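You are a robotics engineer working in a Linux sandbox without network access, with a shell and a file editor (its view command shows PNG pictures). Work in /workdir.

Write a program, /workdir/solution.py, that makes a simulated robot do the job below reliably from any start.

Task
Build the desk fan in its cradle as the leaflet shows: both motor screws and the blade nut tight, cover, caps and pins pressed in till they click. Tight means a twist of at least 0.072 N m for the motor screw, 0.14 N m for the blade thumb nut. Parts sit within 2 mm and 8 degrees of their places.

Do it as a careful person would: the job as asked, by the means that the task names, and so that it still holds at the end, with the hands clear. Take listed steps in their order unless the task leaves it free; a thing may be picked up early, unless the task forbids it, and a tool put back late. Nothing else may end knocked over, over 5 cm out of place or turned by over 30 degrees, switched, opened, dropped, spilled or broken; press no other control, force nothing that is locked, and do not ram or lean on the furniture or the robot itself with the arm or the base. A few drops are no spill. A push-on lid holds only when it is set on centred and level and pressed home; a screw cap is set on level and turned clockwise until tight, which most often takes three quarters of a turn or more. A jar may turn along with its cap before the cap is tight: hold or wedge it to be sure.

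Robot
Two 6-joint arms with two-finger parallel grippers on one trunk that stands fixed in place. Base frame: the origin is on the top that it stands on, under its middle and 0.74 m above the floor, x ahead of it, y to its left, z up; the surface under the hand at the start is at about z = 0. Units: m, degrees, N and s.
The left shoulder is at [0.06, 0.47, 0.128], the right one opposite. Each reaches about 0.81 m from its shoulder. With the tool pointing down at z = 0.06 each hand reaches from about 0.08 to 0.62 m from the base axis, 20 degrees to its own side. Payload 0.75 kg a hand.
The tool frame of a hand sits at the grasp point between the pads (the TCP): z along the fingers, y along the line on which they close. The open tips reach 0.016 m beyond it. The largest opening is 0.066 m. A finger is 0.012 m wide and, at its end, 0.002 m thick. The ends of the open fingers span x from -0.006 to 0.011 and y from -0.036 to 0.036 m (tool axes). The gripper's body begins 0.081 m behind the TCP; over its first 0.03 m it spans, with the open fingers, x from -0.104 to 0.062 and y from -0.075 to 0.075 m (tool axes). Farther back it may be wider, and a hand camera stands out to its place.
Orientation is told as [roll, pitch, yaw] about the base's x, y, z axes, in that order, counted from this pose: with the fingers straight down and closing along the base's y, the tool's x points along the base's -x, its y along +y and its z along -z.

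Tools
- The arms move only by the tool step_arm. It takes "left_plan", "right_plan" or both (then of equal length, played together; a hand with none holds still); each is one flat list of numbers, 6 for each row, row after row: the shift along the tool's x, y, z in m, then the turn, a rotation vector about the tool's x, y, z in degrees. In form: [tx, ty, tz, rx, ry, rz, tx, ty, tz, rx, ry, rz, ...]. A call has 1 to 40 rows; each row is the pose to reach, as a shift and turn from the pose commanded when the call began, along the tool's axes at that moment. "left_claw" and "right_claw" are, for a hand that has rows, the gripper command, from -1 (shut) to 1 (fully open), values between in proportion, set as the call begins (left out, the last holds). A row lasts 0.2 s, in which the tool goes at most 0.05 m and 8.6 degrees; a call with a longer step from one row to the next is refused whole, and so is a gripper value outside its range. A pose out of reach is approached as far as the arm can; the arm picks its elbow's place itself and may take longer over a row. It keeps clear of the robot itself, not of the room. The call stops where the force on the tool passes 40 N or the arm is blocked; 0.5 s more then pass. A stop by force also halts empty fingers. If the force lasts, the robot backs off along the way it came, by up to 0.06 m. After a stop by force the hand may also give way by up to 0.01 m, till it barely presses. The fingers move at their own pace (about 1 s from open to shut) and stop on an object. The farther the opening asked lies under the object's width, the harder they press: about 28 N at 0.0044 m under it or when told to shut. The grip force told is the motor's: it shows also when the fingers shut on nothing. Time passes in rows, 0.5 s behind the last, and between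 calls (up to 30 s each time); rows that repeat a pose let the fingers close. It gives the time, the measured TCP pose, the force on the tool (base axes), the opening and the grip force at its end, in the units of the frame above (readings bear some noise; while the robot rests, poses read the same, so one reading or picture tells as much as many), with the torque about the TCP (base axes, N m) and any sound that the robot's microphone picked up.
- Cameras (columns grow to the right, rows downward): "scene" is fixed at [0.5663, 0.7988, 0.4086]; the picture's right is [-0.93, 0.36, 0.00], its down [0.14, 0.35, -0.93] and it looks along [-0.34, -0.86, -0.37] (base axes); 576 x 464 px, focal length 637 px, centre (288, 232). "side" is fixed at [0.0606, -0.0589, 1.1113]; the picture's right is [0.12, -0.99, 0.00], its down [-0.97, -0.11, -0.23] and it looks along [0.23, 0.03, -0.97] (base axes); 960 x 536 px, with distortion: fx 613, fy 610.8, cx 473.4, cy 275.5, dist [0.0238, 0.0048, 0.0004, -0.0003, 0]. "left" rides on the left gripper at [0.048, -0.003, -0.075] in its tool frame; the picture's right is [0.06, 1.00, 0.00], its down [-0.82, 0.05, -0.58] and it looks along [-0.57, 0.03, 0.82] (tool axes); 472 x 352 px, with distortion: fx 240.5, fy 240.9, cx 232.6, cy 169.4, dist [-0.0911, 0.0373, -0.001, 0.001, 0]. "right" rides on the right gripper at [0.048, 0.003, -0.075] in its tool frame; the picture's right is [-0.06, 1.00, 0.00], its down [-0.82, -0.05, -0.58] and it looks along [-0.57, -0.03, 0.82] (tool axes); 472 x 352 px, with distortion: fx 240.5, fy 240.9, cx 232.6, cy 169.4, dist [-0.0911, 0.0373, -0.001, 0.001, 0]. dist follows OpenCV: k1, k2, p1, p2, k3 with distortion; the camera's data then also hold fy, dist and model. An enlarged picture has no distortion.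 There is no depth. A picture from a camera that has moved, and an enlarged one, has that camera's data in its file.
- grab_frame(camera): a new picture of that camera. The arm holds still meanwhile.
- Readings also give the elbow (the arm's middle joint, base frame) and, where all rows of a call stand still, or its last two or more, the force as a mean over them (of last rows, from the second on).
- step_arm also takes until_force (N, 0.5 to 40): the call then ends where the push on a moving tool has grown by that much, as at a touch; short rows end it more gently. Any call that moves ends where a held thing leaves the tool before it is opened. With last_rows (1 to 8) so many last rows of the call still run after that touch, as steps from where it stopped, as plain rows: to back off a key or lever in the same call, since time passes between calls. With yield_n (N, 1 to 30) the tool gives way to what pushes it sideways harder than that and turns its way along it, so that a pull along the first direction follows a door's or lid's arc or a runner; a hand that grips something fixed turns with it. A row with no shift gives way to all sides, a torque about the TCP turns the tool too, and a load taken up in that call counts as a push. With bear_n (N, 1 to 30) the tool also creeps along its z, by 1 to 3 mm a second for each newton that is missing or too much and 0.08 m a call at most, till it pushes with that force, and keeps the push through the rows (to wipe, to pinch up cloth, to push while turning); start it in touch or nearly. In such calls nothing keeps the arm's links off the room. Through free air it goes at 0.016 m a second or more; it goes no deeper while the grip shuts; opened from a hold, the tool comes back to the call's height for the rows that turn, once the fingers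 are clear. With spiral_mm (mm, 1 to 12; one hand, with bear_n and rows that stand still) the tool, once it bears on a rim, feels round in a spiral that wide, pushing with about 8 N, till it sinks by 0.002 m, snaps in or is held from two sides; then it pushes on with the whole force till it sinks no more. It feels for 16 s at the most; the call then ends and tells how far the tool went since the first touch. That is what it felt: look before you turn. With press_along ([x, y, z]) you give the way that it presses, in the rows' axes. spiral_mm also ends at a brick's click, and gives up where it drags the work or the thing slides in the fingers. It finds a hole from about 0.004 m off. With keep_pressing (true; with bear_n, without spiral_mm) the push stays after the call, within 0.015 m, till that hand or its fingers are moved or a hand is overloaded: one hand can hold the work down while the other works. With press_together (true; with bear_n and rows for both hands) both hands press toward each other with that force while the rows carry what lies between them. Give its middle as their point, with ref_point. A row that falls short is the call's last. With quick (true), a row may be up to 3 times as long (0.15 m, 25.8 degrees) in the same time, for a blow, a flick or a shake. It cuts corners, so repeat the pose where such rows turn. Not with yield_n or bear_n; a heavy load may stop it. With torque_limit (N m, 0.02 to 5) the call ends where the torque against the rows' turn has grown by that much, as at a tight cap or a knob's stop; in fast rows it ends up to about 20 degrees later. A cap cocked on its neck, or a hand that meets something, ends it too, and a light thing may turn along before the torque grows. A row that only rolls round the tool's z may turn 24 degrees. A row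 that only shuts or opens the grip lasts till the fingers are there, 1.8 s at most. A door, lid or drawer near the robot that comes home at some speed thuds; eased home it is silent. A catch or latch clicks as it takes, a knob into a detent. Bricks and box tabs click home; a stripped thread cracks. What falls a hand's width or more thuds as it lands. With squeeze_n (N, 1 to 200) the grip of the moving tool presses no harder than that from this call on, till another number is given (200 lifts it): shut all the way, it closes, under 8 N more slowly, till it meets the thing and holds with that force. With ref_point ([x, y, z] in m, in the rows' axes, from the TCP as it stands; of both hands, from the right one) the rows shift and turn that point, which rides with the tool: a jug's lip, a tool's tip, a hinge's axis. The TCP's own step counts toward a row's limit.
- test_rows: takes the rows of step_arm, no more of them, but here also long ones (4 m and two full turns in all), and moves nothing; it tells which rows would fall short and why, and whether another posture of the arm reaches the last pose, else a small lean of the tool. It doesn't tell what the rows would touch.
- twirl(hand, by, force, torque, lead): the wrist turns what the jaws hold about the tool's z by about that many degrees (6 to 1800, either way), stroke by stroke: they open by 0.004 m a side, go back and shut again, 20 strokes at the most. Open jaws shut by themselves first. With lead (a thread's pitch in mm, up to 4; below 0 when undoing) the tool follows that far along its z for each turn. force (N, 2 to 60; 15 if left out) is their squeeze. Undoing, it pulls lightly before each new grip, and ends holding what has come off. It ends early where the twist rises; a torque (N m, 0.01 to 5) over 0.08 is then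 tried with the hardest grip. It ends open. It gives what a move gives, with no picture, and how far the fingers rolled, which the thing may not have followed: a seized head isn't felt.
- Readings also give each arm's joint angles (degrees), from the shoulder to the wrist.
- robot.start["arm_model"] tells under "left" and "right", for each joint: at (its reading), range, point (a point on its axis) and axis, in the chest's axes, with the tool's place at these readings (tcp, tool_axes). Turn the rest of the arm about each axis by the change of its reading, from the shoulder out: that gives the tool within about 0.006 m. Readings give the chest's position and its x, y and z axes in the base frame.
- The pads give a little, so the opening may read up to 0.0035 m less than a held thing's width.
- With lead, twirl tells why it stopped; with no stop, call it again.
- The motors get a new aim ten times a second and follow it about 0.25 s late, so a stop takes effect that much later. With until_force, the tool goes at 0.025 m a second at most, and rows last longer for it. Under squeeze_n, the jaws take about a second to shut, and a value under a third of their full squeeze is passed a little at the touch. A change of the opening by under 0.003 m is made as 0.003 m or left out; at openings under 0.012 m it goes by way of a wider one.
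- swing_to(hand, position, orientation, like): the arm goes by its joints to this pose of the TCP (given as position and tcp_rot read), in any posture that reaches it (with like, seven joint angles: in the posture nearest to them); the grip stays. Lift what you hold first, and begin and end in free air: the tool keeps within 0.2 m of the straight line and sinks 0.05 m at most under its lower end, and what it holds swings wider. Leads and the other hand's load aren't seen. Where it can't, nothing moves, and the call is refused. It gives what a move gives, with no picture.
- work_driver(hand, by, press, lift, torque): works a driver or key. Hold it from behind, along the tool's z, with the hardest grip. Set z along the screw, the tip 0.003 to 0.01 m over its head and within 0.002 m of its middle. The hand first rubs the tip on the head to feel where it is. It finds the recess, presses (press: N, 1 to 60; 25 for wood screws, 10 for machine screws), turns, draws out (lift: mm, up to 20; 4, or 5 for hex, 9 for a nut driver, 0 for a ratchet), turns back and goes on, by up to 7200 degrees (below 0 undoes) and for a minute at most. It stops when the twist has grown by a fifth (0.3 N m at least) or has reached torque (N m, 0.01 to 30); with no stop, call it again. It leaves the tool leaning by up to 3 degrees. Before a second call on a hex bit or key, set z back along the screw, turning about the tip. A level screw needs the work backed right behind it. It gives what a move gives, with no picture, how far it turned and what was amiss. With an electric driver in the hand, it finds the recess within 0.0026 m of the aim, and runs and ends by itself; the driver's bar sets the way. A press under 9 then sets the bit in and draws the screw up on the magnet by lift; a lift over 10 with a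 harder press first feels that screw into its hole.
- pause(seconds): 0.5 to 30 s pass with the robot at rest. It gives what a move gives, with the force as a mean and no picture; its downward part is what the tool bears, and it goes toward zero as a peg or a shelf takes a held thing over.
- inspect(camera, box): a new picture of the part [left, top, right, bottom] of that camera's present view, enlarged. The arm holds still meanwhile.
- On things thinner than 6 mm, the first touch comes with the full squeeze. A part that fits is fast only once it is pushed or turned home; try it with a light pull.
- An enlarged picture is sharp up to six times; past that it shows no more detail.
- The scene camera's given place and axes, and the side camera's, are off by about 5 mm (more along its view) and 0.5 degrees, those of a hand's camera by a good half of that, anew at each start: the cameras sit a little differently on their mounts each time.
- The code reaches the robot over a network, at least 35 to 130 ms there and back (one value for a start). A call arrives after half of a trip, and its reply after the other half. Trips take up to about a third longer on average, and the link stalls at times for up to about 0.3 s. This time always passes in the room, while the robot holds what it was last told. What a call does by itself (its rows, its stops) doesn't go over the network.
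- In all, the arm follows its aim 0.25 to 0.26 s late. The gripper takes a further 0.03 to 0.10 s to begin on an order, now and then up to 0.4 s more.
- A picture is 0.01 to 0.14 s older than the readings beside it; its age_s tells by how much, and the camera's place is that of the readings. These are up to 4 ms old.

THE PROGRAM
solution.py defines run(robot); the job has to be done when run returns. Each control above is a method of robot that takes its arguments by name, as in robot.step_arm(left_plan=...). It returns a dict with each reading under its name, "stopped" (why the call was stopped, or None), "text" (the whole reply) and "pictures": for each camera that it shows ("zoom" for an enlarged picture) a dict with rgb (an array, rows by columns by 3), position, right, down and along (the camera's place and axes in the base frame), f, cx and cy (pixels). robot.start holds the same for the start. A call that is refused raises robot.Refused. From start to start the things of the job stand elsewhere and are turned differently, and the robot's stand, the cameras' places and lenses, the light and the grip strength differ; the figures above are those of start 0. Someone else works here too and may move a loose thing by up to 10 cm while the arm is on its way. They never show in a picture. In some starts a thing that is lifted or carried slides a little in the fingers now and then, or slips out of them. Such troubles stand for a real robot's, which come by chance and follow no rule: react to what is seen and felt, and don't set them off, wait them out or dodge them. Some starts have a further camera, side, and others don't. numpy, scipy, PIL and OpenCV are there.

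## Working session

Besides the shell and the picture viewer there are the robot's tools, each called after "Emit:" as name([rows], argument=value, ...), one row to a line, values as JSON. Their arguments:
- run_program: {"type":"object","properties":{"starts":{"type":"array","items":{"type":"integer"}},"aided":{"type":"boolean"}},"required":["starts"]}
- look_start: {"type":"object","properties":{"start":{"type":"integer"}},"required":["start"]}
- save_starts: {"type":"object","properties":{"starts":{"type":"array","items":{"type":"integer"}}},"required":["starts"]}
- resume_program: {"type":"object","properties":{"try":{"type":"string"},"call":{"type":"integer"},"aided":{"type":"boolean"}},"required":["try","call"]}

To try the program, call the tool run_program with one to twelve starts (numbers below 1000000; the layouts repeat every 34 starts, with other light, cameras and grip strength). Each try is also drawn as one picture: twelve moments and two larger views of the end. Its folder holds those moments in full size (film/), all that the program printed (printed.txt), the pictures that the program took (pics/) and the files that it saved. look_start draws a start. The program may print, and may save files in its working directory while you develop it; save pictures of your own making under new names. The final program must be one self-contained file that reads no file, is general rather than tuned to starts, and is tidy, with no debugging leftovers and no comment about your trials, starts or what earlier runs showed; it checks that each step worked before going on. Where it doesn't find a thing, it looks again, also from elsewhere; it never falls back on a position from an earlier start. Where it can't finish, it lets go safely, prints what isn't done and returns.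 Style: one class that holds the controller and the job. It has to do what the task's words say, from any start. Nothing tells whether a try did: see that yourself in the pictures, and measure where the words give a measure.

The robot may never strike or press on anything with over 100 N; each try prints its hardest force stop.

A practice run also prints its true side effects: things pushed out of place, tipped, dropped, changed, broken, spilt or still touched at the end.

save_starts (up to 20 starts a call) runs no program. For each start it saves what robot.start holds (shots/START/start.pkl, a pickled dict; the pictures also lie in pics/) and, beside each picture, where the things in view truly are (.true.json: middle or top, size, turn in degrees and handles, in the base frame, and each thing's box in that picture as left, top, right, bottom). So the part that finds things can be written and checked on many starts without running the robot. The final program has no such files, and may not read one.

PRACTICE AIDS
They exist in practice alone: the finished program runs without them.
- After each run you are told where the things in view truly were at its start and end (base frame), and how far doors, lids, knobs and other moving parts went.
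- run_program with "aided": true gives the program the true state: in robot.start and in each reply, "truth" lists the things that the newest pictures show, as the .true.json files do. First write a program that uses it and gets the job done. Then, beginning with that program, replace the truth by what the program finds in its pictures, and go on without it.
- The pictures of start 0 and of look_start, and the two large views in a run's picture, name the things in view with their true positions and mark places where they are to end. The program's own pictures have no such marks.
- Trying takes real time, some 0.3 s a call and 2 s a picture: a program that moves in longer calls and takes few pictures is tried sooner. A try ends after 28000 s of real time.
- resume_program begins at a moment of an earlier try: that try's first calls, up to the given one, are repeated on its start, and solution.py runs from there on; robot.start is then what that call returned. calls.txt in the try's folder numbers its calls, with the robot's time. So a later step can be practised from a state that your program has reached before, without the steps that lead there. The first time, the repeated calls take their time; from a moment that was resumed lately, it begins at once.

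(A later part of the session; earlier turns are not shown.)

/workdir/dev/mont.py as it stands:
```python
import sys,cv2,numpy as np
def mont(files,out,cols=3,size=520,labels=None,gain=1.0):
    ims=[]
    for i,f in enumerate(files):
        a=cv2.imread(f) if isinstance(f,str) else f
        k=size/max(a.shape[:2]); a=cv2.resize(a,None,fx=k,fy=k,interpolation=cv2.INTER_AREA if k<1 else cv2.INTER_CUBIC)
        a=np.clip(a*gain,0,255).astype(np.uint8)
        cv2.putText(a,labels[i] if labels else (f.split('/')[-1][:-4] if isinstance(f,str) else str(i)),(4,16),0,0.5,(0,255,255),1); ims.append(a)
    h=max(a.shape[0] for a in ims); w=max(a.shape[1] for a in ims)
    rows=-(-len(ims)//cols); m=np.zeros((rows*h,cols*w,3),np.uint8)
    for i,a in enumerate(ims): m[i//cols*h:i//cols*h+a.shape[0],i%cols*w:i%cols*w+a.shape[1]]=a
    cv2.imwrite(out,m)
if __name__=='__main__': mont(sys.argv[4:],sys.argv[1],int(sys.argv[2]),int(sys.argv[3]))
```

Emit:
run_program(starts=[29,30,31,32,33,60,62])

```text
start 29: the program ran to its end; ended at 5159 s after 2724 calls; force stops 0; side effects: none; picture: runs/101_start29/film.png
truly, at the start (base frame, m): desk fan housing middle [0.308, 0.202, 0.024], turned 15.0 degrees; eared motor middle [0.463, 0.155, 0.023], turned 145.0 degrees; fan rotor middle [0.511, -0.371, 0.005], turned -98.0 degrees; battery pack middle [0.462, 0.247, 0.009], turned 53.0 degrees; speed board middle [0.394, -0.492, 0.014], turned -108.0 degrees; front guard middle [0.283, -0.232, 0.014], turned 87.0 degrees; motor screw middle [0.45, 0.015, 0.03], turned 0.0 degrees; push pin middle [0.492, 0.249, 0.014], turned 80.0 degrees; push pin middle [0.397, -0.294, 0.005], turned 110.0 degrees; push pin middle [0.332, -0.103, 0.013],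 turned 157.0 degrees; push pin middle [0.417, -0.142, 0.005], turned -34.0 degrees; blade thumb nut middle [0.503, 0.378, 0.007], turned -48.0 degrees; battery cover middle [0.327, -0.387, 0.01], turned -155.0 degrees; speed wheel cap middle [0.271, -0.592, 0.007], turned 129.0 degrees; hub cap middle [0.277, -0.519, 0.005], turned 83.0 degrees; electric cross screwdriver middle [0.312, 0.379, 0.159], turned 0.0 degrees
truly, at the end (base frame, m): desk fan housing middle [0.317, -0.044, 0.032], turned 0.0 degrees; eared motor middle [0.317, -0.015, 0.034], turned -1.0 degrees; fan rotor middle [0.317, -0.017, 0.043], turned 100.0 degrees; battery pack middle [0.288, -0.118, 0.055], turned 180.0 degrees; speed board middle [0.355, -0.116, 0.064], turned 180.0 degrees; front guard middle [0.317, -0.015, 0.063], turned 180.0 degrees; motor screw middle [0.291, -0.015, 0.028], turned 127.0 degrees; push pin middle [0.259, -0.073, 0.06], turned 139.0 degrees; push pin middle [0.375, 0.043, 0.06], turned -159.0 degrees; push pin middle [0.259, 0.043, 0.06], turned 130.0 degrees; push pin middle [0.375, -0.073, 0.06], turned -133.0 degrees; blade thumb nut middle [0.317, -0.015, 0.055], turned 46.0 degrees; battery cover middle [0.317, -0.115, 0.059], turned 0.0 degrees; speed wheel cap middle [0.355, -0.116, 0.075], turned 30.0 degrees; hub cap middle [0.317, -0.015, 0.077], turned 107.0 degrees; electric cross screwdriver middle [0.311, 0.382, 0.159], turned 0.0 degrees
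truly, parts that move: way bar (green end pushed in: it drives in; red: o slides from -5 (shut) to 5 (open) mm: 5 at the start, 5 to 5 on the way, 5 at the end; electric cross screwdriver shaft turns from 0 (shut) to 360 (open) degrees: 0 at the start, -5094.3 to 0 on the way, -5094.3 at the end
1792 s: stopped in row 5 (right hand): the held thing left the tool; the commanded pose is now the measured one
3456 s: the push pin wasn't found
4777 s: the push pin wasn't found
The fan is built.

start 30: the program ran to its end; ended at 2230 s after 1385 calls; force stops 0; side effects: none; picture: runs/101_start30/film.png
truly, at the start (base frame, m): desk fan housing middle [0.289, 0.256, 0.024], turned -9.0 degrees; eared motor middle [0.554, 0.351, 0.023], turned -74.0 degrees; fan rotor middle [0.496, -0.342, 0.005], turned -27.0 degrees; battery pack middle [0.443, 0.302, 0.009], turned 158.0 degrees; speed board middle [0.147, -0.173, 0.014], turned -126.0 degrees; front guard middle [0.317, -0.207, 0.014], turned 0.0 degrees; motor screw middle [0.45, 0.105, 0.03], turned 0.0 degrees; motor screw middle [0.45, 0.065, 0.03], turned 0.0 degrees; push pin middle [0.216, -0.054, 0.005], turned 36.0 degrees; push pin middle [0.564, -0.229, 0.005], turned 19.0 degrees; push pin middle [0.379, -0.074, 0.013], turned -18.0 degrees; push pin middle [0.312, 0.019, 0.013], turned 146.0 degrees; blade thumb nut middle [0.457, 0.183, 0.007], turned -110.0 degrees; battery cover middle [0.325, -0.335, 0.01], turned 0.0 degrees; speed wheel cap middle [0.343, -0.499, 0.007], turned 7.0 degrees; hub cap middle [0.331, -0.426, 0.005], turned 34.0 degrees
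truly, at the end (base frame, m): desk fan housing middle [0.317, 0.005, 0.032], turned 0.0 degrees; eared motor middle [0.318, 0.033, 0.034], turned 178.0 degrees; fan rotor middle [0.317, 0.035, 0.043], turned -71.0 degrees; battery pack middle [0.289, -0.069, 0.055], turned 0.0 degrees; speed board middle [0.355, -0.068, 0.064], turned 180.0 degrees; front guard middle [0.317, 0.034, 0.063], turned 0.0 degrees; motor screw middle [0.343, 0.034, 0.028], turned -145.0 degrees; motor screw middle [0.291, 0.034, 0.028], turned 73.0 degrees; push pin middle [0.259, -0.024, 0.06], turned 143.0 degrees; push pin middle [0.376, 0.091, 0.06], turned -169.0 degrees; push pin middle [0.375, -0.025, 0.06], turned -164.0 degrees; push pin middle [0.26, 0.092, 0.06], turned 110.0 degrees; blade thumb nut middle [0.318, 0.033, 0.055], turned 131.0 degrees; battery cover middle [0.317, -0.066, 0.059], turned 0.0 degrees; speed wheel cap middle [0.355, -0.068, 0.075], turned 127.0 degrees; hub cap middle [0.317, 0.034, 0.077], turned -146.0 degrees
465 s: the fingers can't get at the push pin
1289 s: the battery isn't where it was
The fan is built.

start 31: the program ran to its end; ended at 1994 s after 1272 calls; force stops 0; side effects: none; picture: runs/101_start31/film.png
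truly, at the start (base frame, m): desk fan housing middle [0.209, 0.207, 0.024], turned -100.0 degrees; eared motor middle [0.394, 0.211, 0.023], turned 9.0 degrees; fan rotor middle [0.555, -0.421, 0.005], turned 165.0 degrees; battery pack middle [0.502, 0.315, 0.009], turned 118.0 degrees; speed board middle [0.341, -0.275, 0.014], turned 126.0 degrees; front guard middle [0.176, -0.262, 0.014], turned 154.0 degrees; motor screw middle [0.45, 0.055, 0.03], turned 0.0 degrees; push pin middle [0.322, 0.03, 0.013], turned -125.0 degrees; push pin middle [0.436, -0.325, 0.005], turned 102.0 degrees; push pin middle [0.462, -0.229, 0.005], turned 46.0 degrees; push pin middle [0.372, -0.205, 0.005], turned 63.0 degrees; blade thumb nut middle [0.421, 0.007, 0.007], turned 143.0 degrees; battery cover middle [0.345, -0.429, 0.01], turned -7.0 degrees; speed wheel cap middle [0.23, -0.452, 0.007], turned -93.0 degrees; hub cap middle [0.412, -0.205, 0.005], turned 110.0 degrees; electric cross screwdriver middle [0.312, 0.379, 0.159], turned 0.0 degrees
truly, at the end (base frame, m): desk fan housing middle [0.318, -0.045, 0.032], turned 0.0 degrees; eared motor middle [0.317, -0.015, 0.034], turned -1.0 degrees; fan rotor middle [0.316, -0.016, 0.043], turned 34.0 degrees; battery pack middle [0.289, -0.116, 0.055], turned 0.0 degrees; speed board middle [0.355, -0.116, 0.064], turned 0.0 degrees; front guard middle [0.318, -0.016, 0.063], turned -180.0 degrees; motor screw middle [0.344, -0.016, 0.028], turned -145.0 degrees; push pin middle [0.259, 0.042, 0.06], turned -59.0 degrees; push pin middle [0.26, -0.074, 0.06], turned 85.0 degrees; push pin middle [0.376, -0.073, 0.06], turned 21.0 degrees; push pin middle [0.376, 0.042, 0.06], turned -47.0 degrees; blade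 thumb nut middle [0.317, -0.015, 0.055], turned -124.0 degrees; battery cover middle [0.318, -0.115, 0.059], turned 0.0 degrees; speed wheel cap middle [0.355, -0.116, 0.075], turned 67.0 degrees; hub cap middle [0.318, -0.016, 0.077], turned 136.0 degrees; electric cross screwdriver middle [0.314, 0.38, 0.159], turned 0.0 degrees
truly, parts that move: way bar (green end pushed in: it drives in; red: o slides from -5 (shut) to 5 (open) mm: 5 at the start, 5 to 5 on the way, 5 at the end; electric cross screwdriver shaft turns from 0 (shut) to 360 (open) degrees: 0 at the start, -4715.6 to 0 on the way, -4715.6 at the end
The fan is built.

start 32: the program ran to its end; ended at 2257 s after 1512 calls; force stops 0; side effects: none; picture: runs/101_start32/film.png
truly, at the start (base frame, m): desk fan housing middle [0.158, 0.186, 0.024], turned 108.0 degrees; eared motor middle [0.535, 0.421, 0.023], turned 171.0 degrees; fan rotor middle [0.498, -0.374, 0.005], turned 82.0 degrees; battery pack middle [0.372, 0.281, 0.009], turned 92.0 degrees; speed board middle [0.372, -0.322, 0.014], turned -39.0 degrees; front guard middle [0.226, -0.214, 0.014], turned 18.0 degrees; push pin middle [0.438, -0.28, 0.005], turned 100.0 degrees; push pin middle [0.52, 0.32, 0.005], turned -125.0 degrees; push pin middle [0.334, -0.042, 0.013], turned -95.0 degrees; push pin middle [0.364, 0.099, 0.013], turned 70.0 degrees; blade thumb nut middle [0.373, 0.177, 0.007], turned -164.0 degrees; battery cover middle [0.22, -0.425, 0.01], turned 89.0 degrees; speed wheel cap middle [0.369, -0.476, 0.007], turned 134.0 degrees; hub cap middle [0.319, -0.4, 0.005], turned -30.0 degrees; electric cross screwdriver middle [0.312, 0.429, 0.159], turned 0.0 degrees; way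 bar (green end pushed in: it drives in; red: o middle [0.312, 0.424, 0.108], slid to 0.005 (shut -0.005, open 0.005)
truly, at the end (base frame, m): desk fan housing middle [0.317, 0.005, 0.032], turned 0.0 degrees; eared motor middle [0.317, 0.034, 0.034], turned 0.0 degrees; fan rotor middle [0.319, 0.034, 0.043], turned 166.0 degrees; battery pack middle [0.288, -0.065, 0.055], turned 0.0 degrees; speed board middle [0.355, -0.067, 0.064], turned 0.0 degrees; front guard middle [0.318, 0.034, 0.063], turned 0.0 degrees; push pin middle [0.26, 0.092, 0.06], turned 134.0 degrees; push pin middle [0.259, -0.024, 0.06], turned 22.0 degrees; push pin middle [0.375, -0.024, 0.06], turned -123.0 degrees; push pin middle [0.376, 0.092, 0.06], turned 38.0 degrees; blade thumb nut middle [0.317, 0.034, 0.055], turned -91.0 degrees; battery cover middle [0.317, -0.065, 0.059], turned 0.0 degrees; speed wheel cap middle [0.355, -0.067, 0.075], turned -24.0 degrees; hub cap middle [0.318, 0.034, 0.077], turned -110.0 degrees; electric cross screwdriver middle [0.313, 0.432, 0.159], turned 0.0 degrees; way bar (green end pushed in: it drives in; red: o middle [0.313, 0.426, 0.109], slid to 0.005 (shut -0.005, open 0.005)
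truly, parts that move: way bar (green end pushed in: it drives in; red: o slides from -5 (shut) to 5 (open) mm: 5 at the start, 5 to 5 on the way, 5 at the end; electric cross screwdriver shaft turns from 0 (shut) to 360 (open) degrees: 0 at the start, -5211.4 to 0 on the way, -5211.4 at the end
1765 s: the push pin isn't where it was
2050 s: the push pin has turned in the fingers
The fan is built.

start 33: the program ran to its end; ended at 1932 s after 1316 calls; force stops 0; side effects: none; picture: runs/101_start33/film.png
truly, at the start (base frame, m): desk fan housing middle [0.244, 0.186, 0.024], turned 14.0 degrees; eared motor middle [0.503, 0.315, 0.023], turned -153.0 degrees; fan rotor middle [0.534, -0.38, 0.005], turned 12.0 degrees; battery pack middle [0.416, 0.293, 0.009], turned 167.0 degrees; speed board middle [0.332, -0.404, 0.014], turned -63.0 degrees; front guard middle [0.313, -0.247, 0.014], turned -2.0 degrees; motor screw middle [0.45, 0.055, 0.03], turned 0.0 degrees; motor screw middle [0.45, 0.015, 0.03], turned 0.0 degrees; push pin middle [0.48, 0.127, 0.005], turned -75.0 degrees; push pin middle [0.402, -0.068, 0.01], turned 77.0 degrees; push pin middle [0.417, 0.001, 0.005], turned -66.0 degrees; push pin middle [0.354, -0.067, 0.013], turned -152.0 degrees; blade thumb nut middle [0.371, 0.186, 0.007], turned -74.0 degrees; battery cover middle [0.112, -0.284, 0.01], turned 125.0 degrees; speed wheel cap middle [0.254, -0.415, 0.007], turned -22.0 degrees; hub cap middle [0.489, -0.205, 0.005], turned 130.0 degrees
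truly, at the end (base frame, m): desk fan housing middle [0.317, -0.045, 0.032], turned 0.0 degrees; eared motor middle [0.317, -0.015, 0.034], turned 180.0 degrees; fan rotor middle [0.318, -0.016, 0.043], turned 142.0 degrees; battery pack middle [0.288, -0.117, 0.055], turned 0.0 degrees; speed board middle [0.355, -0.117, 0.064], turned 0.0 degrees; front guard middle [0.317, -0.016, 0.063], turned -90.0 degrees; push pin middle [0.375, 0.042, 0.06], turned -48.0 degrees; push pin middle [0.259, -0.073, 0.06], turned 115.0 degrees; push pin middle [0.259, 0.043, 0.06], turned -96.0 degrees; push pin middle [0.375, -0.074, 0.06], turned -117.0 degrees; blade thumb nut middle [0.317, -0.015, 0.055], turned 14.0 degrees; battery cover middle [0.317, -0.115, 0.059], turned 0.0 degrees; speed wheel cap middle [0.355, -0.117, 0.075], turned 158.0 degrees; hub cap middle [0.317, -0.016, 0.077], turned -70.0 degrees; electric cross screwdriver middle [0.313, 0.382, 0.159], turned 0.0 degrees; way bar (green end pushed in: it drives in; red: o middle [0.313, 0.376, 0.109], slid to 0.005 (shut -0.005, open 0.005)
truly, parts that move: way bar (green end pushed in: it drives in; red: o slides from -5 (shut) to 5 (open) mm: 5 at the start, 5 to 5 on the way, 5 at the end
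The fan is built.

start 60: the program ran to its end; ended at 1812 s after 1175 calls; force stops 0; side effects: none; picture: runs/101_start60/film.png
truly, at the start (base frame, m): desk fan housing middle [0.231, 0.261, 0.024], turned 83.0 degrees; eared motor middle [0.419, 0.186, 0.023], turned 58.0 degrees; fan rotor middle [0.452, -0.428, 0.005], turned 13.0 degrees; battery pack middle [0.393, 0.288, 0.009], turned 146.0 degrees; speed board middle [0.487, -0.277, 0.014], turned -57.0 degrees; front guard middle [0.216, -0.214, 0.014], turned -7.0 degrees; motor screw middle [0.4, 0.105, 0.03], turned 0.0 degrees; motor screw middle [0.4, 0.065, 0.03], turned 0.0 degrees; push pin middle [0.284, 0.105, 0.013], turned 59.0 degrees; push pin middle [0.162, 0.129, 0.005], turned -164.0 degrees; push pin middle [0.228, 0.09, 0.013], turned -110.0 degrees; push pin middle [0.307, 0.034, 0.013], turned -41.0 degrees; blade thumb nut middle [0.476, 0.331, 0.007], turned 129.0 degrees; battery cover middle [0.274, -0.399, 0.01], turned 9.0 degrees; speed wheel cap middle [0.025, -0.32, 0.007], turned 89.0 degrees; hub cap middle [0.296, -0.488, 0.005], turned -97.0 degrees
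truly, at the end (base frame, m): desk fan housing middle [0.267, 0.005, 0.032], turned 0.0 degrees; eared motor middle [0.266, 0.034, 0.034], turned 0.0 degrees; fan rotor middle [0.268, 0.035, 0.043], turned -125.0 degrees; battery pack middle [0.238, -0.069, 0.055], turned -180.0 degrees; speed board middle [0.305, -0.067, 0.064], turned 0.0 degrees; front guard middle [0.267, 0.034, 0.063], turned 90.0 degrees; motor screw middle [0.293, 0.034, 0.028], turned -150.0 degrees; motor screw middle [0.241, 0.034, 0.028], turned 148.0 degrees; push pin middle [0.208, 0.091, 0.06], turned -31.0 degrees; push pin middle [0.209, -0.024, 0.06], turned 53.0 degrees; push pin middle [0.325, -0.024, 0.06], turned -149.0 degrees; push pin middle [0.324, 0.092, 0.06], turned -49.0 degrees; blade thumb nut middle [0.266, 0.034, 0.055], turned 153.0 degrees; battery cover middle [0.267, -0.066, 0.059], turned 0.0 degrees; speed wheel cap middle [0.305, -0.067, 0.075], turned 149.0 degrees; hub cap middle [0.267, 0.034, 0.077], turned -136.0 degrees
The fan is built.

start 62: the program ran to its end; ended at 1728 s after 1017 calls; force stops 0; side effects: none; picture: runs/101_start62/film.png
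truly, at the start (base frame, m): desk fan housing middle [0.194, 0.217, 0.024], turned 114.0 degrees; eared motor middle [0.19, 0.055, 0.023], turned -176.0 degrees; fan rotor middle [0.492, -0.492, 0.005], turned 38.0 degrees; battery pack middle [0.609, 0.23, 0.009], turned -160.0 degrees; speed board middle [0.388, -0.217, 0.014], turned -53.0 degrees; front guard middle [0.158, -0.285, 0.014], turned -179.0 degrees; motor screw middle [0.45, 0.055, 0.03], turned 0.0 degrees; push pin middle [0.207, -0.135, 0.005], turned 154.0 degrees; push pin middle [0.386, 0.02, 0.013], turned -100.0 degrees; push pin middle [0.477, -0.015, 0.008], turned 83.0 degrees; push pin middle [0.361, 0.083, 0.005], turned 146.0 degrees; blade thumb nut middle [0.413, 0.081, 0.007], turned -67.0 degrees; battery cover middle [0.336, -0.305, 0.01], turned 1.0 degrees; speed wheel cap middle [0.565, -0.36, 0.007], turned 170.0 degrees; hub cap middle [0.274, -0.482, 0.005], turned 56.0 degrees; electric cross screwdriver middle [0.312, 0.379, 0.159], turned 0.0 degrees
truly, at the end (base frame, m): desk fan housing middle [0.317, -0.045, 0.032], turned 0.0 degrees; eared motor middle [0.317, -0.017, 0.034], turned 179.0 degrees; fan rotor middle [0.318, -0.015, 0.043], turned -102.0 degrees; battery pack middle [0.664, 0.219, 0.009], turned -149.0 degrees; speed board middle [0.388, -0.217, 0.014], turned -53.0 degrees; front guard middle [0.158, -0.285, 0.014], turned -179.0 degrees; motor screw middle [0.343, -0.016, 0.028], turned -149.0 degrees; push pin middle [0.207, -0.135, 0.005], turned 154.0 degrees; push pin middle [0.178, -0.013, 0.005], turned -59.0 degrees; push pin middle [0.119, 0.014, 0.005], turned -173.0 degrees; push pin middle [0.361, 0.083, 0.005], turned 146.0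 degrees; blade thumb nut middle [0.317, -0.017, 0.055], turned -167.0 degrees; battery cover middle [0.336, -0.305, 0.01], turned 1.0 degrees; speed wheel cap middle [0.565, -0.36, 0.007], turned 170.0 degrees; hub cap middle [0.274, -0.482, 0.005], turned 56.0 degrees; electric cross screwdriver middle [0.314, 0.379, 0.159], turned 0.0 degrees
truly, parts that move: way bar (green end pushed in: it drives in; red: o slides from -5 (shut) to 5 (open) mm: 5 at the start, 5 to 5 on the way, 5 at the end; electric cross screwdriver shaft turns from 0 (shut) to 360 (open) degrees: 0 at the start, 0 to 0 on the way, 0 at the end
616 s: something holds the left arm back
1641 s: no way to take the battery to its place
1683 s: the fingers can't get at the battery
1691 s: the fingers can't get at the battery
1699 s: the fingers can't get at the battery
1707 s: the fingers can't get at the battery
1716 s: the fingers can't get at the battery
Not done (the fingers can't get at the battery): battery, speed board, battery cover, speed wheel cap, front guard, push pins, hub cap.
```

```bash
cd /workdir; cp -r src data/src_bak16; ls; ls runs | tail -12; wc -l src/*.py; cat runs/101_start62/printed.txt 2>/dev/null | head -50
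```

```text
ck
data
dev
exp
pics
runs
shots
solution.py
src
start0
v
096_start28
097_start28
098_start28
099_start24
100_start24
101_start29
101_start30
101_start31
101_start32
101_start33
101_start60
101_start62
   142 src/00_head.py
    70 src/10_models.py
   173 src/12_parts.py
    58 src/15_tables.py
   316 src/20_robot.py
   194 src/30_vision.py
   111 src/40_look.py
    69 src/42_survey.py
   176 src/44_detect.py
   309 src/50_things.py
   198 src/54_plan.py
   275 src/55_handle.py
   304 src/60_job.py
  2395 total
616 s: something holds the left arm back
1641 s: no way to take the battery to its place
1683 s: the fingers can't get at the battery
1691 s: the fingers can't get at the battery
1699 s: the fingers can't get at the battery
1707 s: the fingers can't get at the battery
1716 s: the fingers can't get at the battery
Not done (the fingers can't get at the battery): battery, speed board, battery cover, speed wheel cap, front guard, push pins, hub cap.
```

```bash
cd /workdir; cat src/54_plan.py
```

```text
    # -------------------------------------------------------------- planning

    @staticmethod
    def grasps(thing, rough, roll=0):
        """The ways to hold a thing, as tool poses in its frame; rough ones only serve to move it about the bench.

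        roll: how far the hand leans to the side of a lying thing.
        """
        part, ways = thing.part, []
        spare = min(part.spare, 7 * MM) if rough else part.spare

        def add(ends, cost=0.0, width=part.width, spare=spare):
            ways.append(SimpleNamespace(pose=tool_at(ends), width=width, opening=width + spare, cost=cost, rough=rough))

        if part is DRIVER:
            for closing in ACROSS:
                add(shift(*part.hold) @ turn(z=closing) @ turn(y=-14) @ shift(z=-0.014), closing / 30)
        elif part is ROTOR:
            leans = (0, 15, -15, 30, -30) if rough else (0,)
            for gap, closing, lean in itertools.product(range(106, 466, 72), ACROSS, leans):
                add(turn(z=gap) @ shift(5 * MM, 0, part.hold[2]) @ turn(z=closing) @ turn(y=lean))
        elif part is NUT and not rough:
            for closing in part.closings:
                add(shift(*part.hold) @ turn(z=closing) @ shift(-FINGER_ENDS[0]))
        elif part is PIN or part.lies and tilt(thing.pose) > 30:
            slope = tilt(thing.pose)
            skews = range(0, 180, 30) if not 20 < slope < 160 else (0, 22, -22) if rough else (0,)
            leans = range(-50, 51, 10) if slope < 160 else (30, -30)
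            for hold, skew, lean, closing in itertools.product(part.holds[:None if rough else 1], skews, leans, ACROSS):
                along, width, depth, most, cost = hold
                lengthwise, askew = depth < 0, abs(skew) == 22
                centre = shift(z=along * MM) @ turn(y=slope) @ turn(z=skew + 90 * lengthwise)
                centre = centre @ turn(x=roll) @ turn(y=lean)
                ends = centre @ shift(0 if lengthwise else -lean / 20 * MM, 0, -depth * MM) @ turn(z=closing)
                if -lean <= most and (not lengthwise or 70 < slope < 100 and abs(lean) <= 20 and skew == roll == 0):
                    add(ends, cost + 2 * askew + abs(roll) / 5, (width + 1.5 * askew) * MM)
        else:
            offsets = {COVER.name: (0, 20, -20, 40, -40, 56, -56), BATTERY.name: (0, 13, -13, 25, -25)}
            offsets = offsets.get(part.name, (0,))[:None if rough else 3 if part is COVER else 1]
            steepest = 60 if rough and part not in (HOUSING, GUARD) else 40
            rises = (0, 4.5) if rough and part in (NUT, WHEEL, BATTERY) else (0,)
            leans = range(-steepest, steepest + 1, 10)
            for closing, lean, offset, rise in itertools.product(part.closings, leans, offsets, rises):
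                height = rise + 3 * abs(np.sin(lean * DEG))
                ends = shift(*part.hold) @ turn(z=closing) @ shift(offset * MM, 0, height * MM)
                add(ends @ turn(y=lean), abs(offset) / 8 + rise)
        return ways

    def ease(self, arm, poses, width, touching, brush=0.5):
        """How awkward it is for the arm to take the tool poses; infinite where it can't.

        brush: how deep (mm) the fingers may brush what stands beside them.
        """
        postures = []
        corners = FINGER_ENDS + np.array([(0.005 * a, width / 2 * b, 0) for a, b in CORNERS])
        for pose in poses:
            postures.append(posture(arm.base, pose))
            if postures[-1] is None or apply(pose, corners)[:, 2].min() < -1.5 * MM:
                return np.inf
        body, fingers = (gaps.min() / MM for gaps in self.clearance(arm, postures, width, None, touching, True))
        if body < 8 or fingers < -brush:
            return np.inf
        margins = np.minimum(postures - LOWEST, HIGHEST - postures).min(0) / DEG
        return (np.maximum(1 - margins / (10, 10, 22, 20, 22, 20), 0) ** 2).sum() * 6 \
            + max(1 - body / 30, 0) ** 2 * 3 + max(1 - fingers / 5, 0) ** 2 * 8 + ((180 - tilt(poses[0])) / 17) ** 2

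    @staticmethod
    def approach(tool):
        """A tool pose and those on the straight way to it."""
        return [tool @ shift(z=-back * MM) for back in (0, 8, 17, 28, 50)]

    @staticmethod
    def stale(thing, tool):
        """The cost of a tool pose for being like those that were tried on the thing before."""
        return 12 * sum(norm((tool - old)[:3, :3].ravel()) < 0.3 and norm((tool - old)[:3, 3]) < 0.012
                        for old in thing.tried)

    def picks(self, thing, rough=False, pose=None, ignore=()):
        """The feasible ways to take the thing up, the easiest first: (cost, arm, grasp)."""
        there = thing if pose is None else SimpleNamespace(part=thing.part, pose=pose)
        picks = []
        for roll in (0, 15, -15) if rough and thing.part.lies else (0,):
            for arm, grasp in itertools.product(self.arms, self.grasps(there, rough, roll)):
                tool = there.pose @ grasp.pose
                poses = [*self.approach(tool), raised(tool, 0.012), raised(tool, 0.025)]
                cost = grasp.cost + self.ease(arm, poses, grasp.opening, [thing.name, *ignore], 1 if rough else 0.5)
                if cost < np.inf:
                    picks.append((cost + self.stale(thing, tool), arm, grasp))
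            if any(pick[0] < EASY for pick in picks):
                break
        return sorted(picks, key=lambda pick: pick[0])

    def plan(self, thing, picks, seats, touching=()):
        """The best way to take the thing to one of the seats, or None."""
        best = None
        for cost, arm, grasp in picks[:80]:
            for seat in seats if best is None or cost < best.cost - 0.1 else ():
                poses = [seat @ grasp.pose, raised(seat @ grasp.pose, 0.045)]
                total = cost + self.ease(arm, poses, grasp.width + 6 * MM, [thing.name, *touching])
                if total < (best.cost if best else np.inf):
                    best = SimpleNamespace(cost=total, arm=arm, grasp=grasp, seat=seat)
        return best

    def free_spots(self, thing):
        """Places on the bare bench with room for the thing, those between the arms first."""
        part = thing.part
        grid = np.array([(x, y, 0) for x in np.arange(-0.2, 0.21, 0.015) for y in np.arange(-0.36, 0.37, 0.015)])
        half = part.blocks[0, 4] * MM if part.fold in (1, 2) else max(part.radius, part.model.middle[2] + 4 * MM)
        room = self.gaps(grid, [thing.name]) - half
        between = (self.left.base[:3, 3] + self.right.base[:3, 3]) / 2 * (1, 1, 0) + (0.14, 0, 0)
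        grid, costs = grid[room > 0.012], (norm(grid - between) + 6 * np.maximum(0.035 - room, 0))[room > 0.012]
        spots = []
        for spot in grid[np.argsort(costs)]:
            if all(norm(spot - other) > 0.045 for other in spots):
                spots.append(spot)
        return spots[:24]

    def rests(self, thing, spot, attitude):
        """The thing's poses at a spot on the bench, turned all ways, that keep clear of the other things."""
        balls, poses = thing.part.balls, [shift(*spot) @ turn(z=yaw) @ attitude for yaw in range(0, 360, 30)]
        return [pose for pose in poses
                if (self.gaps(apply(pose, balls[:, :3]), [thing.name]) - balls[:, 3]).min() > 7 * MM]

    def plan_aside(self, thing, picks, seats, touching):
        """The best way to put the thing on the bare bench, so that it can go from there to one of the seats."""
        part, attitude, best = thing.part, shift(), (np.inf, None)
        if part.lies:
            attitude = lie(part, 0, -115 if tilt(thing.pose) > 160 else -part.lies[0][1])
            attitude = raised(attitude, -apply(attitude, part.model.points)[:, 2].min())
        for spot in self.free_spots(thing):
            ways = [self.plan(thing, picks, [rest]) for rest in self.rests(thing, spot, attitude)]
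            for way in sorted(filter(None, ways), key=lambda way: way.cost):
                if not seats or tilt(attitude) > 100:
                    return way
                onward = self.plan(thing, self.picks(thing, pose=way.seat), seats, touching)
                cost = onward.cost if onward else 100 + norm(spot[:2] - seats[0][:2, 3])
                if cost < 17:
                    return way
                best = min(best, (cost, way), key=lambda item: item[0])
        return best[1]

    @staticmethod
    def floor_of(thing):
        return max(min(thing.pose[2, 3], apply(thing.pose, thing.part.model.points)[:, 2].min()), 0)

    def pushes(self, thing, yaw):
        """The ways to set shut fingers behind a thing, to push it along the yaw."""
        own, floor = self.blocks[thing.name], self.floor_of(thing)
        aim = own[:4 if thing.part.lies else 1, :2].mean(0) * MM
        # Pushed from its tip, a pin may get up on its head.
        upsets = bool(thing.part.lies) and thing.pose[:3, 2] @ apply(turn(z=yaw), (1, 0, 0)) > 0.6
        for height in (2.5, 8):
            behind = apply(lying(*aim, yaw, floor + height * MM), np.arange(130)[:, None] * (-MM, 0, 0))
            x, y, z = behind[(self.gaps(behind, blocks=own) > 2 * MM).argmax()]
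            slants = itertools.product(self.arms, (90, -90), (0, 15, -15, -30), (0, 20, -20, 40, -40), (4, 12, 24))
            for arm, flip, back, aside, gap in slants:
                start = tool_at(lying(x, y, yaw, z) @ shift(-gap * MM) @ turn(aside, -back) @ turn(z=flip))
                cost = height / 3 + gap / 10 + 12 * upsets + self.ease(arm, self.approach(start), 0, [])
                yield SimpleNamespace(cost=cost, arm=arm, start=start, opening=0, gap=gap * MM, pose=thing.pose)

    def pinches(self, thing):
        """The ways to pinch an oblong thing askew, which turns it some way, to drag it."""
        for arm, grasp, skew in itertools.product(self.arms, self.grasps(thing, True), (20, -20, 35, -35)):
            opening = (grasp.opening + 0.016 * np.sin(abs(skew) * DEG)) / np.cos(skew * DEG)
            if thing.part.fold in (1, 2) and opening < OPEN:
                ends = shift(*apply(thing.pose @ grasp.pose, FINGER_ENDS))
                skewed, turned = (ends @ turn(z=skew * share) @ inverse(ends) @ thing.pose for share in (1, 0.7))
                start = skewed @ grasp.pose
                cost = self.ease(arm, self.approach(start), opening, [thing.name], 1.5)
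                yield SimpleNamespace(cost=cost, arm=arm, start=start, opening=opening, gap=0, pose=turned)

    def plan_shove(self, thing):
        """The best way to slide a thing to where it can be taken up, or None."""
        centres, radii = apply(thing.pose, thing.part.balls[:, :3]), thing.part.balls[:, 3]
        pinches, best = list(self.pinches(thing)), None
        for yaw in range(0, 360, 30):
            along, runs = apply(turn(z=yaw), (1, 0, 0)), np.arange(0, 0.1, 0.003)
            sunk = np.array([(radii - self.gaps(centres + along * run, [thing.name])).max() for run in runs])
            under = self.middle(thing) * (1, 1, 0) + along * runs[:, None]
            under[:, 2] = max(self.floor_of(thing) - 9 * MM, 0)
            borne = (self.gaps(under, [thing.name]) < 0) | (under[:, 2] == 0)
            free = runs[(sunk > max(sunk[0], 0) + MM) | (borne < borne[0])].min(initial=1)
            ways = sorted([*self.pushes(thing, yaw), *pinches], key=lambda way: way.cost)[:20] if free > 0.008 else []
            for run in [run for run in (0.008, 0.015, 0.025, 0.05, 0.09) if run < free]:
                ends = [shift(*along * (run + way.gap)) @ way.start for way in ways]
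                costs = []
                for way, end in zip(ways, ends):
                    path = [blend(end, way.start, share) for share in np.arange(0, 1, 0.006 / (run + way.gap))]
                    costs.append(way.cost + self.stale(thing, way.start) + run / 0.03
                                 + self.ease(way.arm, path + self.approach(end), way.opening, [thing.name], 1.5))
                if min(costs) < (best.cost if best else np.inf):
                    way, end = ways[np.argmin(costs)], ends[np.argmin(costs)]
                    pose = shift(*along * run) @ way.pose
                    cost = min(costs) + min((pick[0] for pick in self.picks(thing, True, pose)), default=100)
                    if cost < (best.cost if best else np.inf):
                        best = SimpleNamespace(**{**vars(way), "cost": cost, "end": end, "pose": pose})
        return best
```

```bash
cd /workdir; cat src/55_handle.py
```

```text
    # -------------------------------------------------------------- handling

    def pick(self, arm, thing, grasp):
        """Takes the thing up, steered by the camera."""
        part = thing.part
        self.park(self.other(arm))
        self.remember(arm, thing)
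        self.set_claw(arm, grasp.opening)
        depth = max(self.blocks[thing.name][:, 6].max() * MM - apply(thing.pose @ grasp.pose, FINGER_ENDS)[2], 0)
        thing.tried.append(thing.pose @ grasp.pose)
        self.travel(arm, thing.pose @ grasp.pose @ shift(z=-depth - 0.035), rest=2)
        if not self.locate(arm, thing, 10):
            raise Trouble(f"the {part.name} isn't where it was")
        self.glide(arm, thing.pose @ grasp.pose @ shift(z=-0.018), rest=2)
        if not self.locate(arm, thing, 2) and not self.locate(arm, thing, 6):
            raise Trouble(f"the {part.name} isn't where it was")
        goal = thing.pose @ grasp.pose
        self.settle(arm, goal @ shift(z=-0.011), 0.6 if part is ROTOR else 0.9, height=2)
        lag = arm.lag.copy()
        self.glide(arm, goal, 0.004, rest=2, push=self.pushing(arm, goal[:3, 3], 2 * (part is ROTOR)))
        if part is not ROTOR:
            self.settle(arm, goal, 0.9, height=0.7, tries=3)
        arm.lag = lag
        self.set_claw(arm, 0)
        pose = inverse(self.tool(arm)) @ thing.pose
        pose[1, 3] -= apply(pose @ grasp.pose, FINGER_ENDS)[1]
        arm.load = SimpleNamespace(thing=thing, part=part, pose=pose, taken=pose, width=grasp.width,
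                                   home=self.tool(arm) @ pose, hold=inverse(pose))
        if grasp.rough and part.lies and 3 * MM < arm.width < 15 * MM:
            arm.load.width = arm.width
        if not self.holds(arm):
            arm.load = None
            self.set_claw(arm, grasp.opening)
            raise Trouble(f"the fingers missed the {part.name}")
        del self.blocks[thing.name]
        thing.since, thing.pressed = len(self.heard), False
        self.glide(arm, raised(self.tool(arm), 0.078 if part is DRIVER else 0.022), 0.005, rest=1)
        if not self.check_load(arm) and not grasp.rough:
            raise Trouble(f"the {part.name} isn't seen in the fingers")

    def lower(self, arm, seat, entry):
        """Lowers the held thing onto the seat till it gets there or stops; returns how far (mm) it stays above."""
        load = arm.load
        push = self.pushing(arm, seat[:3, 3], 3)
        for stage in np.linspace(entry + 2, 0, int(entry / (20 if entry > 30 else 6)) + 2)[1:]:
            self.glide(arm, raised(seat, stage * MM) @ inverse(load.pose), 0.003, rest=2, push=push, learn=False)
            height = ((self.tool(arm) @ load.pose)[2, 3] - seat[2, 3]) / MM
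            if height > stage + 2.5:
                break
        return height

    def insert(self, arm, guide, place, entry, proud):
        """Takes the held thing to its place in the guide's frame.

        entry: how far (mm) above its place it first meets something. proud: how far above it may stay.
        """
        load = arm.load

        def goal(height):
            return raised(guide.pose @ place, height * MM) @ inverse(load.pose)

        self.travel(arm, goal(entry + 22), rest=2)
        for attempt in range(13):
            for height in (entry + 8, entry + 2)[attempt > 0:]:
                self.check_load(arm)
                if guide.part is not None and load.part not in (COVER, GUARD, PIN):
                    self.locate(arm, guide, 4 if attempt and guide.part is MOTOR else 2)
                self.glide(arm, goal(height), 0.006, rest=2)
            nudge = shift(*apply(turn(z=137.5 * attempt), (0.65 * MM * np.sqrt(attempt), 0, 0)))
            self.settle(arm, nudge @ goal(entry + 2), 0.45, load.pose[:3, 3], 1.0)
            height = self.lower(arm, nudge @ guide.pose @ place, entry)
            if guide.part is MOTOR and proud <= height < entry - 1.3:
                height = self.draw_ear(arm, guide.pose @ place)
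            if height < proud:
                return
            self.relax(arm)
            self.glide(arm, goal(entry + 7), 0.004, rest=2, learn=False)
        raise Trouble(f"the {load.part.name} doesn't go in")

    def draw_ear(self, arm, seat):
        """With the held screw's tip in the motor's ear, feels for the boss below; returns how far (mm) it stays up."""
        housing, motor, load = self.the(HOUSING), self.the(MOTOR), arm.load
        self.locate(arm, housing, 2)
        ways = apply(housing.pose, [(x, 0.029, 0) for x in (0.026, -0.026)])[:, :2] - seat[:2, 3]
        seat = shift(*ways[norm(ways).argmin()]) @ seat
        for aside in [(0, 0), *disc(0.9 * MM)[::18]]:
            goal = shift(*aside) @ seat @ inverse(load.pose)
            if any(height < 4.5 for height in self.press(arm, goal, load.pose[:3, 3], (2.5, 2.5, 2.5), 2)):
                break
        square = heading(housing.pose) + 180 * round(heading(inverse(housing.pose) @ motor.pose) / 180)
        self.note_thing(motor, lying(*motor.pose[:2, 3], square, motor.pose[2, 3]))
        return self.lower(arm, seat, 3)

    def let_go(self, arm, back=0.03):
        load = arm.load
        self.relax(arm)
        self.note_thing(load.thing, self.tool(arm) @ load.pose)
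        arm.load = None
        self.set_claw(arm, load.width + (4 if load.part is BATTERY else 24 if load.part is DRIVER else 7) * MM)
        self.glide(arm, self.tool(arm) @ shift(z=-back), 0.006, rest=2)

    def put_down(self, arm, seat, hold):
        """Sets the held thing down where it came from, or on the bare bench.

        hold: the tool's pose in the thing's frame as it was taken. If the thing has turned in the
        fingers since, and has no way up or can't be levelled, the hand keeps to that.
        """
        load, thing = arm.load, arm.load.thing
        if thing.part in (DRIVER, SCREW) and tilt(seat) < 30:
            self.insert(arm, BENCH_TOP, seat, 68 if thing.part is DRIVER else 10, 6)
        else:
            self.travel(arm, raised(seat @ hold, 0.03), rest=2)
            self.check_load(arm)
            if tilt(seat) > 30 or posture(arm.base, seat @ inverse(load.pose)) is None:
                lowest = [(apply(pose, load.part.balls[:, :3])[:, 2] - load.part.balls[:, 3]).min()
                          for pose in (seat, seat @ hold @ load.pose)]
                seat = raised(seat @ hold @ load.pose, lowest[0] - lowest[1])
            self.glide(arm, raised(seat, 6 * MM) @ inverse(load.pose), 0.006, rest=2)
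            self.lower(arm, seat, 3)
        self.let_go(arm, 0.09 if thing.part is DRIVER else 0.03)
        self.note_thing(thing, seat)

    def set_aside(self, thing, seats=(), touching=(), neighbours=True):
        """Moves a thing to the open bench, or else takes a step to make room for the fingers round it."""
        def cost(other, **options):
            return min((pick[0] for pick in self.picks(other, True, **options)), default=np.inf)

        own = cost(thing)
        loose = [other for other in self.things if other is not thing and other.name in self.blocks
                 and not other.fitted and other.part not in (DRIVER, SCREW) and own > AWKWARD and neighbours]
        for other in sorted(loose, key=lambda other: self.gaps(self.middle(thing), blocks=self.blocks[other.name]))[:3]:
            if cost(thing, ignore=[other.name]) < own - 8 and cost(other) < own:
                return self.persist(other, self.set_aside, other, neighbours=False)
        way = self.plan_aside(thing, self.picks(thing, True), seats, touching) if own < np.inf else None
        slide = self.plan_shove(thing) if way is None or own > AWKWARD else None
        if slide and (way is None or slide.cost < own + 8):
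            return self.shove(thing, slide)
        if way is None:
            raise Trouble(f"the fingers can't get at the {thing.part.name}")
        self.pick(way.arm, thing, way.grasp)
        self.put_down(way.arm, way.seat, way.grasp.pose)
        if thing.part.lies:
            self.find(thing)

    def stand_up(self, thing):
        """Puts a screw that has fallen back in the rack, or a tipped motor back on its base."""
        if thing.part is SCREW:
            standing = [screw.pose[:3, 3] for screw in self.all_of(SCREW) if screw.pose is not None]
            seats = [shift(*spot) @ turn(z=yaw) for spot in POSTS[:4] if norm(standing - spot).min() > 0.01
                     for yaw in range(0, 360, 30)]
        else:
            seats = [rest for spot in self.free_spots(thing)[:6] for rest in self.rests(thing, spot, shift())]
        way = self.fetch(thing, seats, ["rack"])
        self.insert(way.arm, BENCH_TOP, way.seat, *(9, 5) if thing.part is SCREW else (3, 3))
        self.let_go(way.arm)
        thing.part = MOTOR if thing.part is TIPPED_MOTOR else thing.part
        self.note_thing(thing, way.seat)
        if not self.look_at(thing, True):
            raise Trouble(f"the {thing.part.name} doesn't stand")

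    def shove(self, thing, way):
        """Slides a thing away from what is in the fingers' way."""
        arm = way.arm
        thing.tried.append(way.start)
        self.park(self.other(arm))
        self.remember(arm, thing)
        self.set_claw(arm, way.opening)
        self.travel(arm, way.start @ shift(z=-0.04), rest=2)
        self.settle(arm, way.start @ shift(z=-0.018), 0.9, height=2)
        self.glide(arm, way.start, 0.004, rest=2, learn=False)
        self.set_claw(arm, 0)
        self.glide(arm, way.end, 0.003, rest=2, learn=False)
        self.set_claw(arm, way.opening)
        clear = blend(way.end, way.start, 0 if way.opening else 0.15) @ shift(z=-0.04)
        self.glide(arm, clear, 0.006, rest=1, learn=False)
        self.note_thing(thing, way.pose)
        self.find(thing)

    def fetch(self, thing, seats, touching):
        """Takes the thing up in a way that suits one of the seats, by way of the open bench if need be.

        A thing that will hide the housing is fetched only after a look at that from where the hand will be.
        """
        for relays in range(5):
            way = self.plan(thing, self.picks(thing), seats, touching)
            if way is not None and (way.cost < 24 or relays or thing.part in (SCREW, DRIVER)):
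                if thing.part in (COVER, GUARD):
                    self.park(self.other(way.arm))
                    self.set_claw(way.arm, way.grasp.opening)
                    self.travel(way.arm, raised(way.seat @ way.grasp.pose, 0.04), rest=2)
                    self.locate(way.arm, self.the(HOUSING), 4)
                self.pick(way.arm, thing, way.grasp)
                way.grasp.pose = inverse(way.arm.load.pose)
                way = self.plan(thing, [(0, way.arm, way.grasp)], seats, touching)
                if way is None:
                    raise Trouble(f"the {thing.part.name} has turned in the fingers")
                return way
            self.set_aside(thing, seats, touching)
        raise Trouble(f"no way to take the {thing.part.name} to its place")

    def thumb(self, thing, top):
        """Presses on the top (mm) of a thing with shut fingers till it snaps in, and a little harder."""
        spot, near = apply(thing.pose, (0, 0, top * MM)), [other.name for other in self.things if other.fitted]
        near.append(thing.name)
        ways = [(arm, tool_at(lying(*spot[:2], yaw, spot[2]))) for arm in self.arms for yaw in range(0, 360, 30)]
        arm, goal = min(ways, key=lambda way: self.ease(way[0], [way[1], raised(way[1], 0.03)], 0, near)
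                        + 4 * (norm(self.tool(way[0])[:3, 3] - spot) > 0.15))
        self.park(self.other(arm))
        self.set_claw(arm, 0)
        self.travel(arm, raised(goal, 0.025), rest=2)
        self.settle(arm, raised(goal, 0.005), 0.8)
        thing.pressed, beyond = True, 0
        for _ in self.press(arm, goal, FINGER_ENDS, range(3, 29, 2)):
            beyond += self.snapped(thing)
            if beyond > 2:
                break
        self.relax(arm)
        self.glide(arm, raised(self.tool(arm), 0.03), 0.006, rest=2)

    def sounded(self, sound, since):
        return any(sound in heard for heard in self.heard[since:])

    def snapped(self, thing):
        """Whether a snap was heard since the thing was last taken up."""
        return self.sounded("snap", thing.since)

    # -------------------------------------------------------------- recovery

    def recover(self):
        """Frees both hands and lifts them clear, after a step went wrong."""
        for arm in self.arms:
            if arm.load is not None and not self.holds(arm):
                thing, last = arm.load.thing, self.tool(arm) @ arm.load.pose
                self.note_thing(thing, raised(last, arm.load.home[2, 3] - last[2, 3]))
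                arm.load, thing.fallen = None, True
            if self.room(arm, self.angles(arm)) < 0.02:
                self.relax(arm)
                if arm.load is None:
                    self.set_claw(arm, arm.width + 5 * MM)
                    self.send(arm, [arm.aim @ shift(z=-0.006 * i) for i in range(1, 7)])
                self.send(arm, [raised(arm.aim, 0.006 * i) for i in range(1, 7)])
        for arm in self.arms:
            if arm.load is not None:
                self.park(self.other(arm))
                self.put_down(arm, arm.load.home, arm.load.hold)

    def give_up(self):
        """Lets go of what the hands hold: where it came from, or else straight below."""
        for _ in range(2):
                return self.recover()
        for arm in self.arms:
            if arm.load is not None:
                with contextlib.suppress(Trouble):
                    self.send(arm, [raised(arm.aim, -0.005 * i) for i in range(1, 41)], until_force=10)
                with contextlib.suppress(Trouble):
                    self.let_go(arm, 0.05)

    def persist(self, thing, step, *arguments, **options):
        """Does a step with a thing; if that goes wrong, looks for the thing afresh and tries again."""
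        searches = 0
        for attempt in range(6):
            try:
                if attempt:
                    self.recover()
                if thing is not None and (attempt or thing.pose is None):
                    searches += 1
                    self.find(thing)
                    searches = 0
                return step(*arguments, **options)
            except (Trouble, ValueError, cv2.error, self.robot.Refused) as trouble:
                print(f"{self.reply['clock']:.0f} s: {trouble}")
                if attempt == 5 or searches == 3:
                    raise
```

```bash
cd /workdir; python3 dev/shots.py 101_start62 1200 1720 5 380 3; cat dev/py; cat dev/shots.py
```

```text
356 356 28
#!/bin/bash
# runs python from stdin inside dev with ol imported
cd /workdir/dev; (echo "from ol import *"; cat) > /workdir/dev/_t.py; python3 /workdir/dev/_t.py "$@"
"""shots.py RUN t0 t1 [cols size every]: the program's own pictures between two robot times"""
import glob,cv2,sys,os
sys.path.insert(0,'/workdir/dev')
from mont import mont
run=sys.argv[1]; t0,t1=map(float,sys.argv[2:4]); a=list(map(int,sys.argv[4:]))+[6,250,1][len(sys.argv)-4:]
ins=[(int(c[0]),float(c[1])) for c in (l.split() for l in open(f'/workdir/runs/{run}/calls.txt')) if c[-1]=='inspect']
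F=sorted(glob.glob(f'/workdir/runs/{run}/pics/*_zoom.png'),key=lambda f:int(os.path.basename(f).split('_')[0]))
S=[(n,t,f) for (n,t),f in zip(ins,F) if t0<=t<=t1][::a[2]]; print(len(ins),len(F),len(S)); S=S[:36]
mont([cv2.imread(f) for _,_,f in S],'/workdir/v/a.png',a[0],a[1],[f'{n} {t}' for n,t,_ in S])
```

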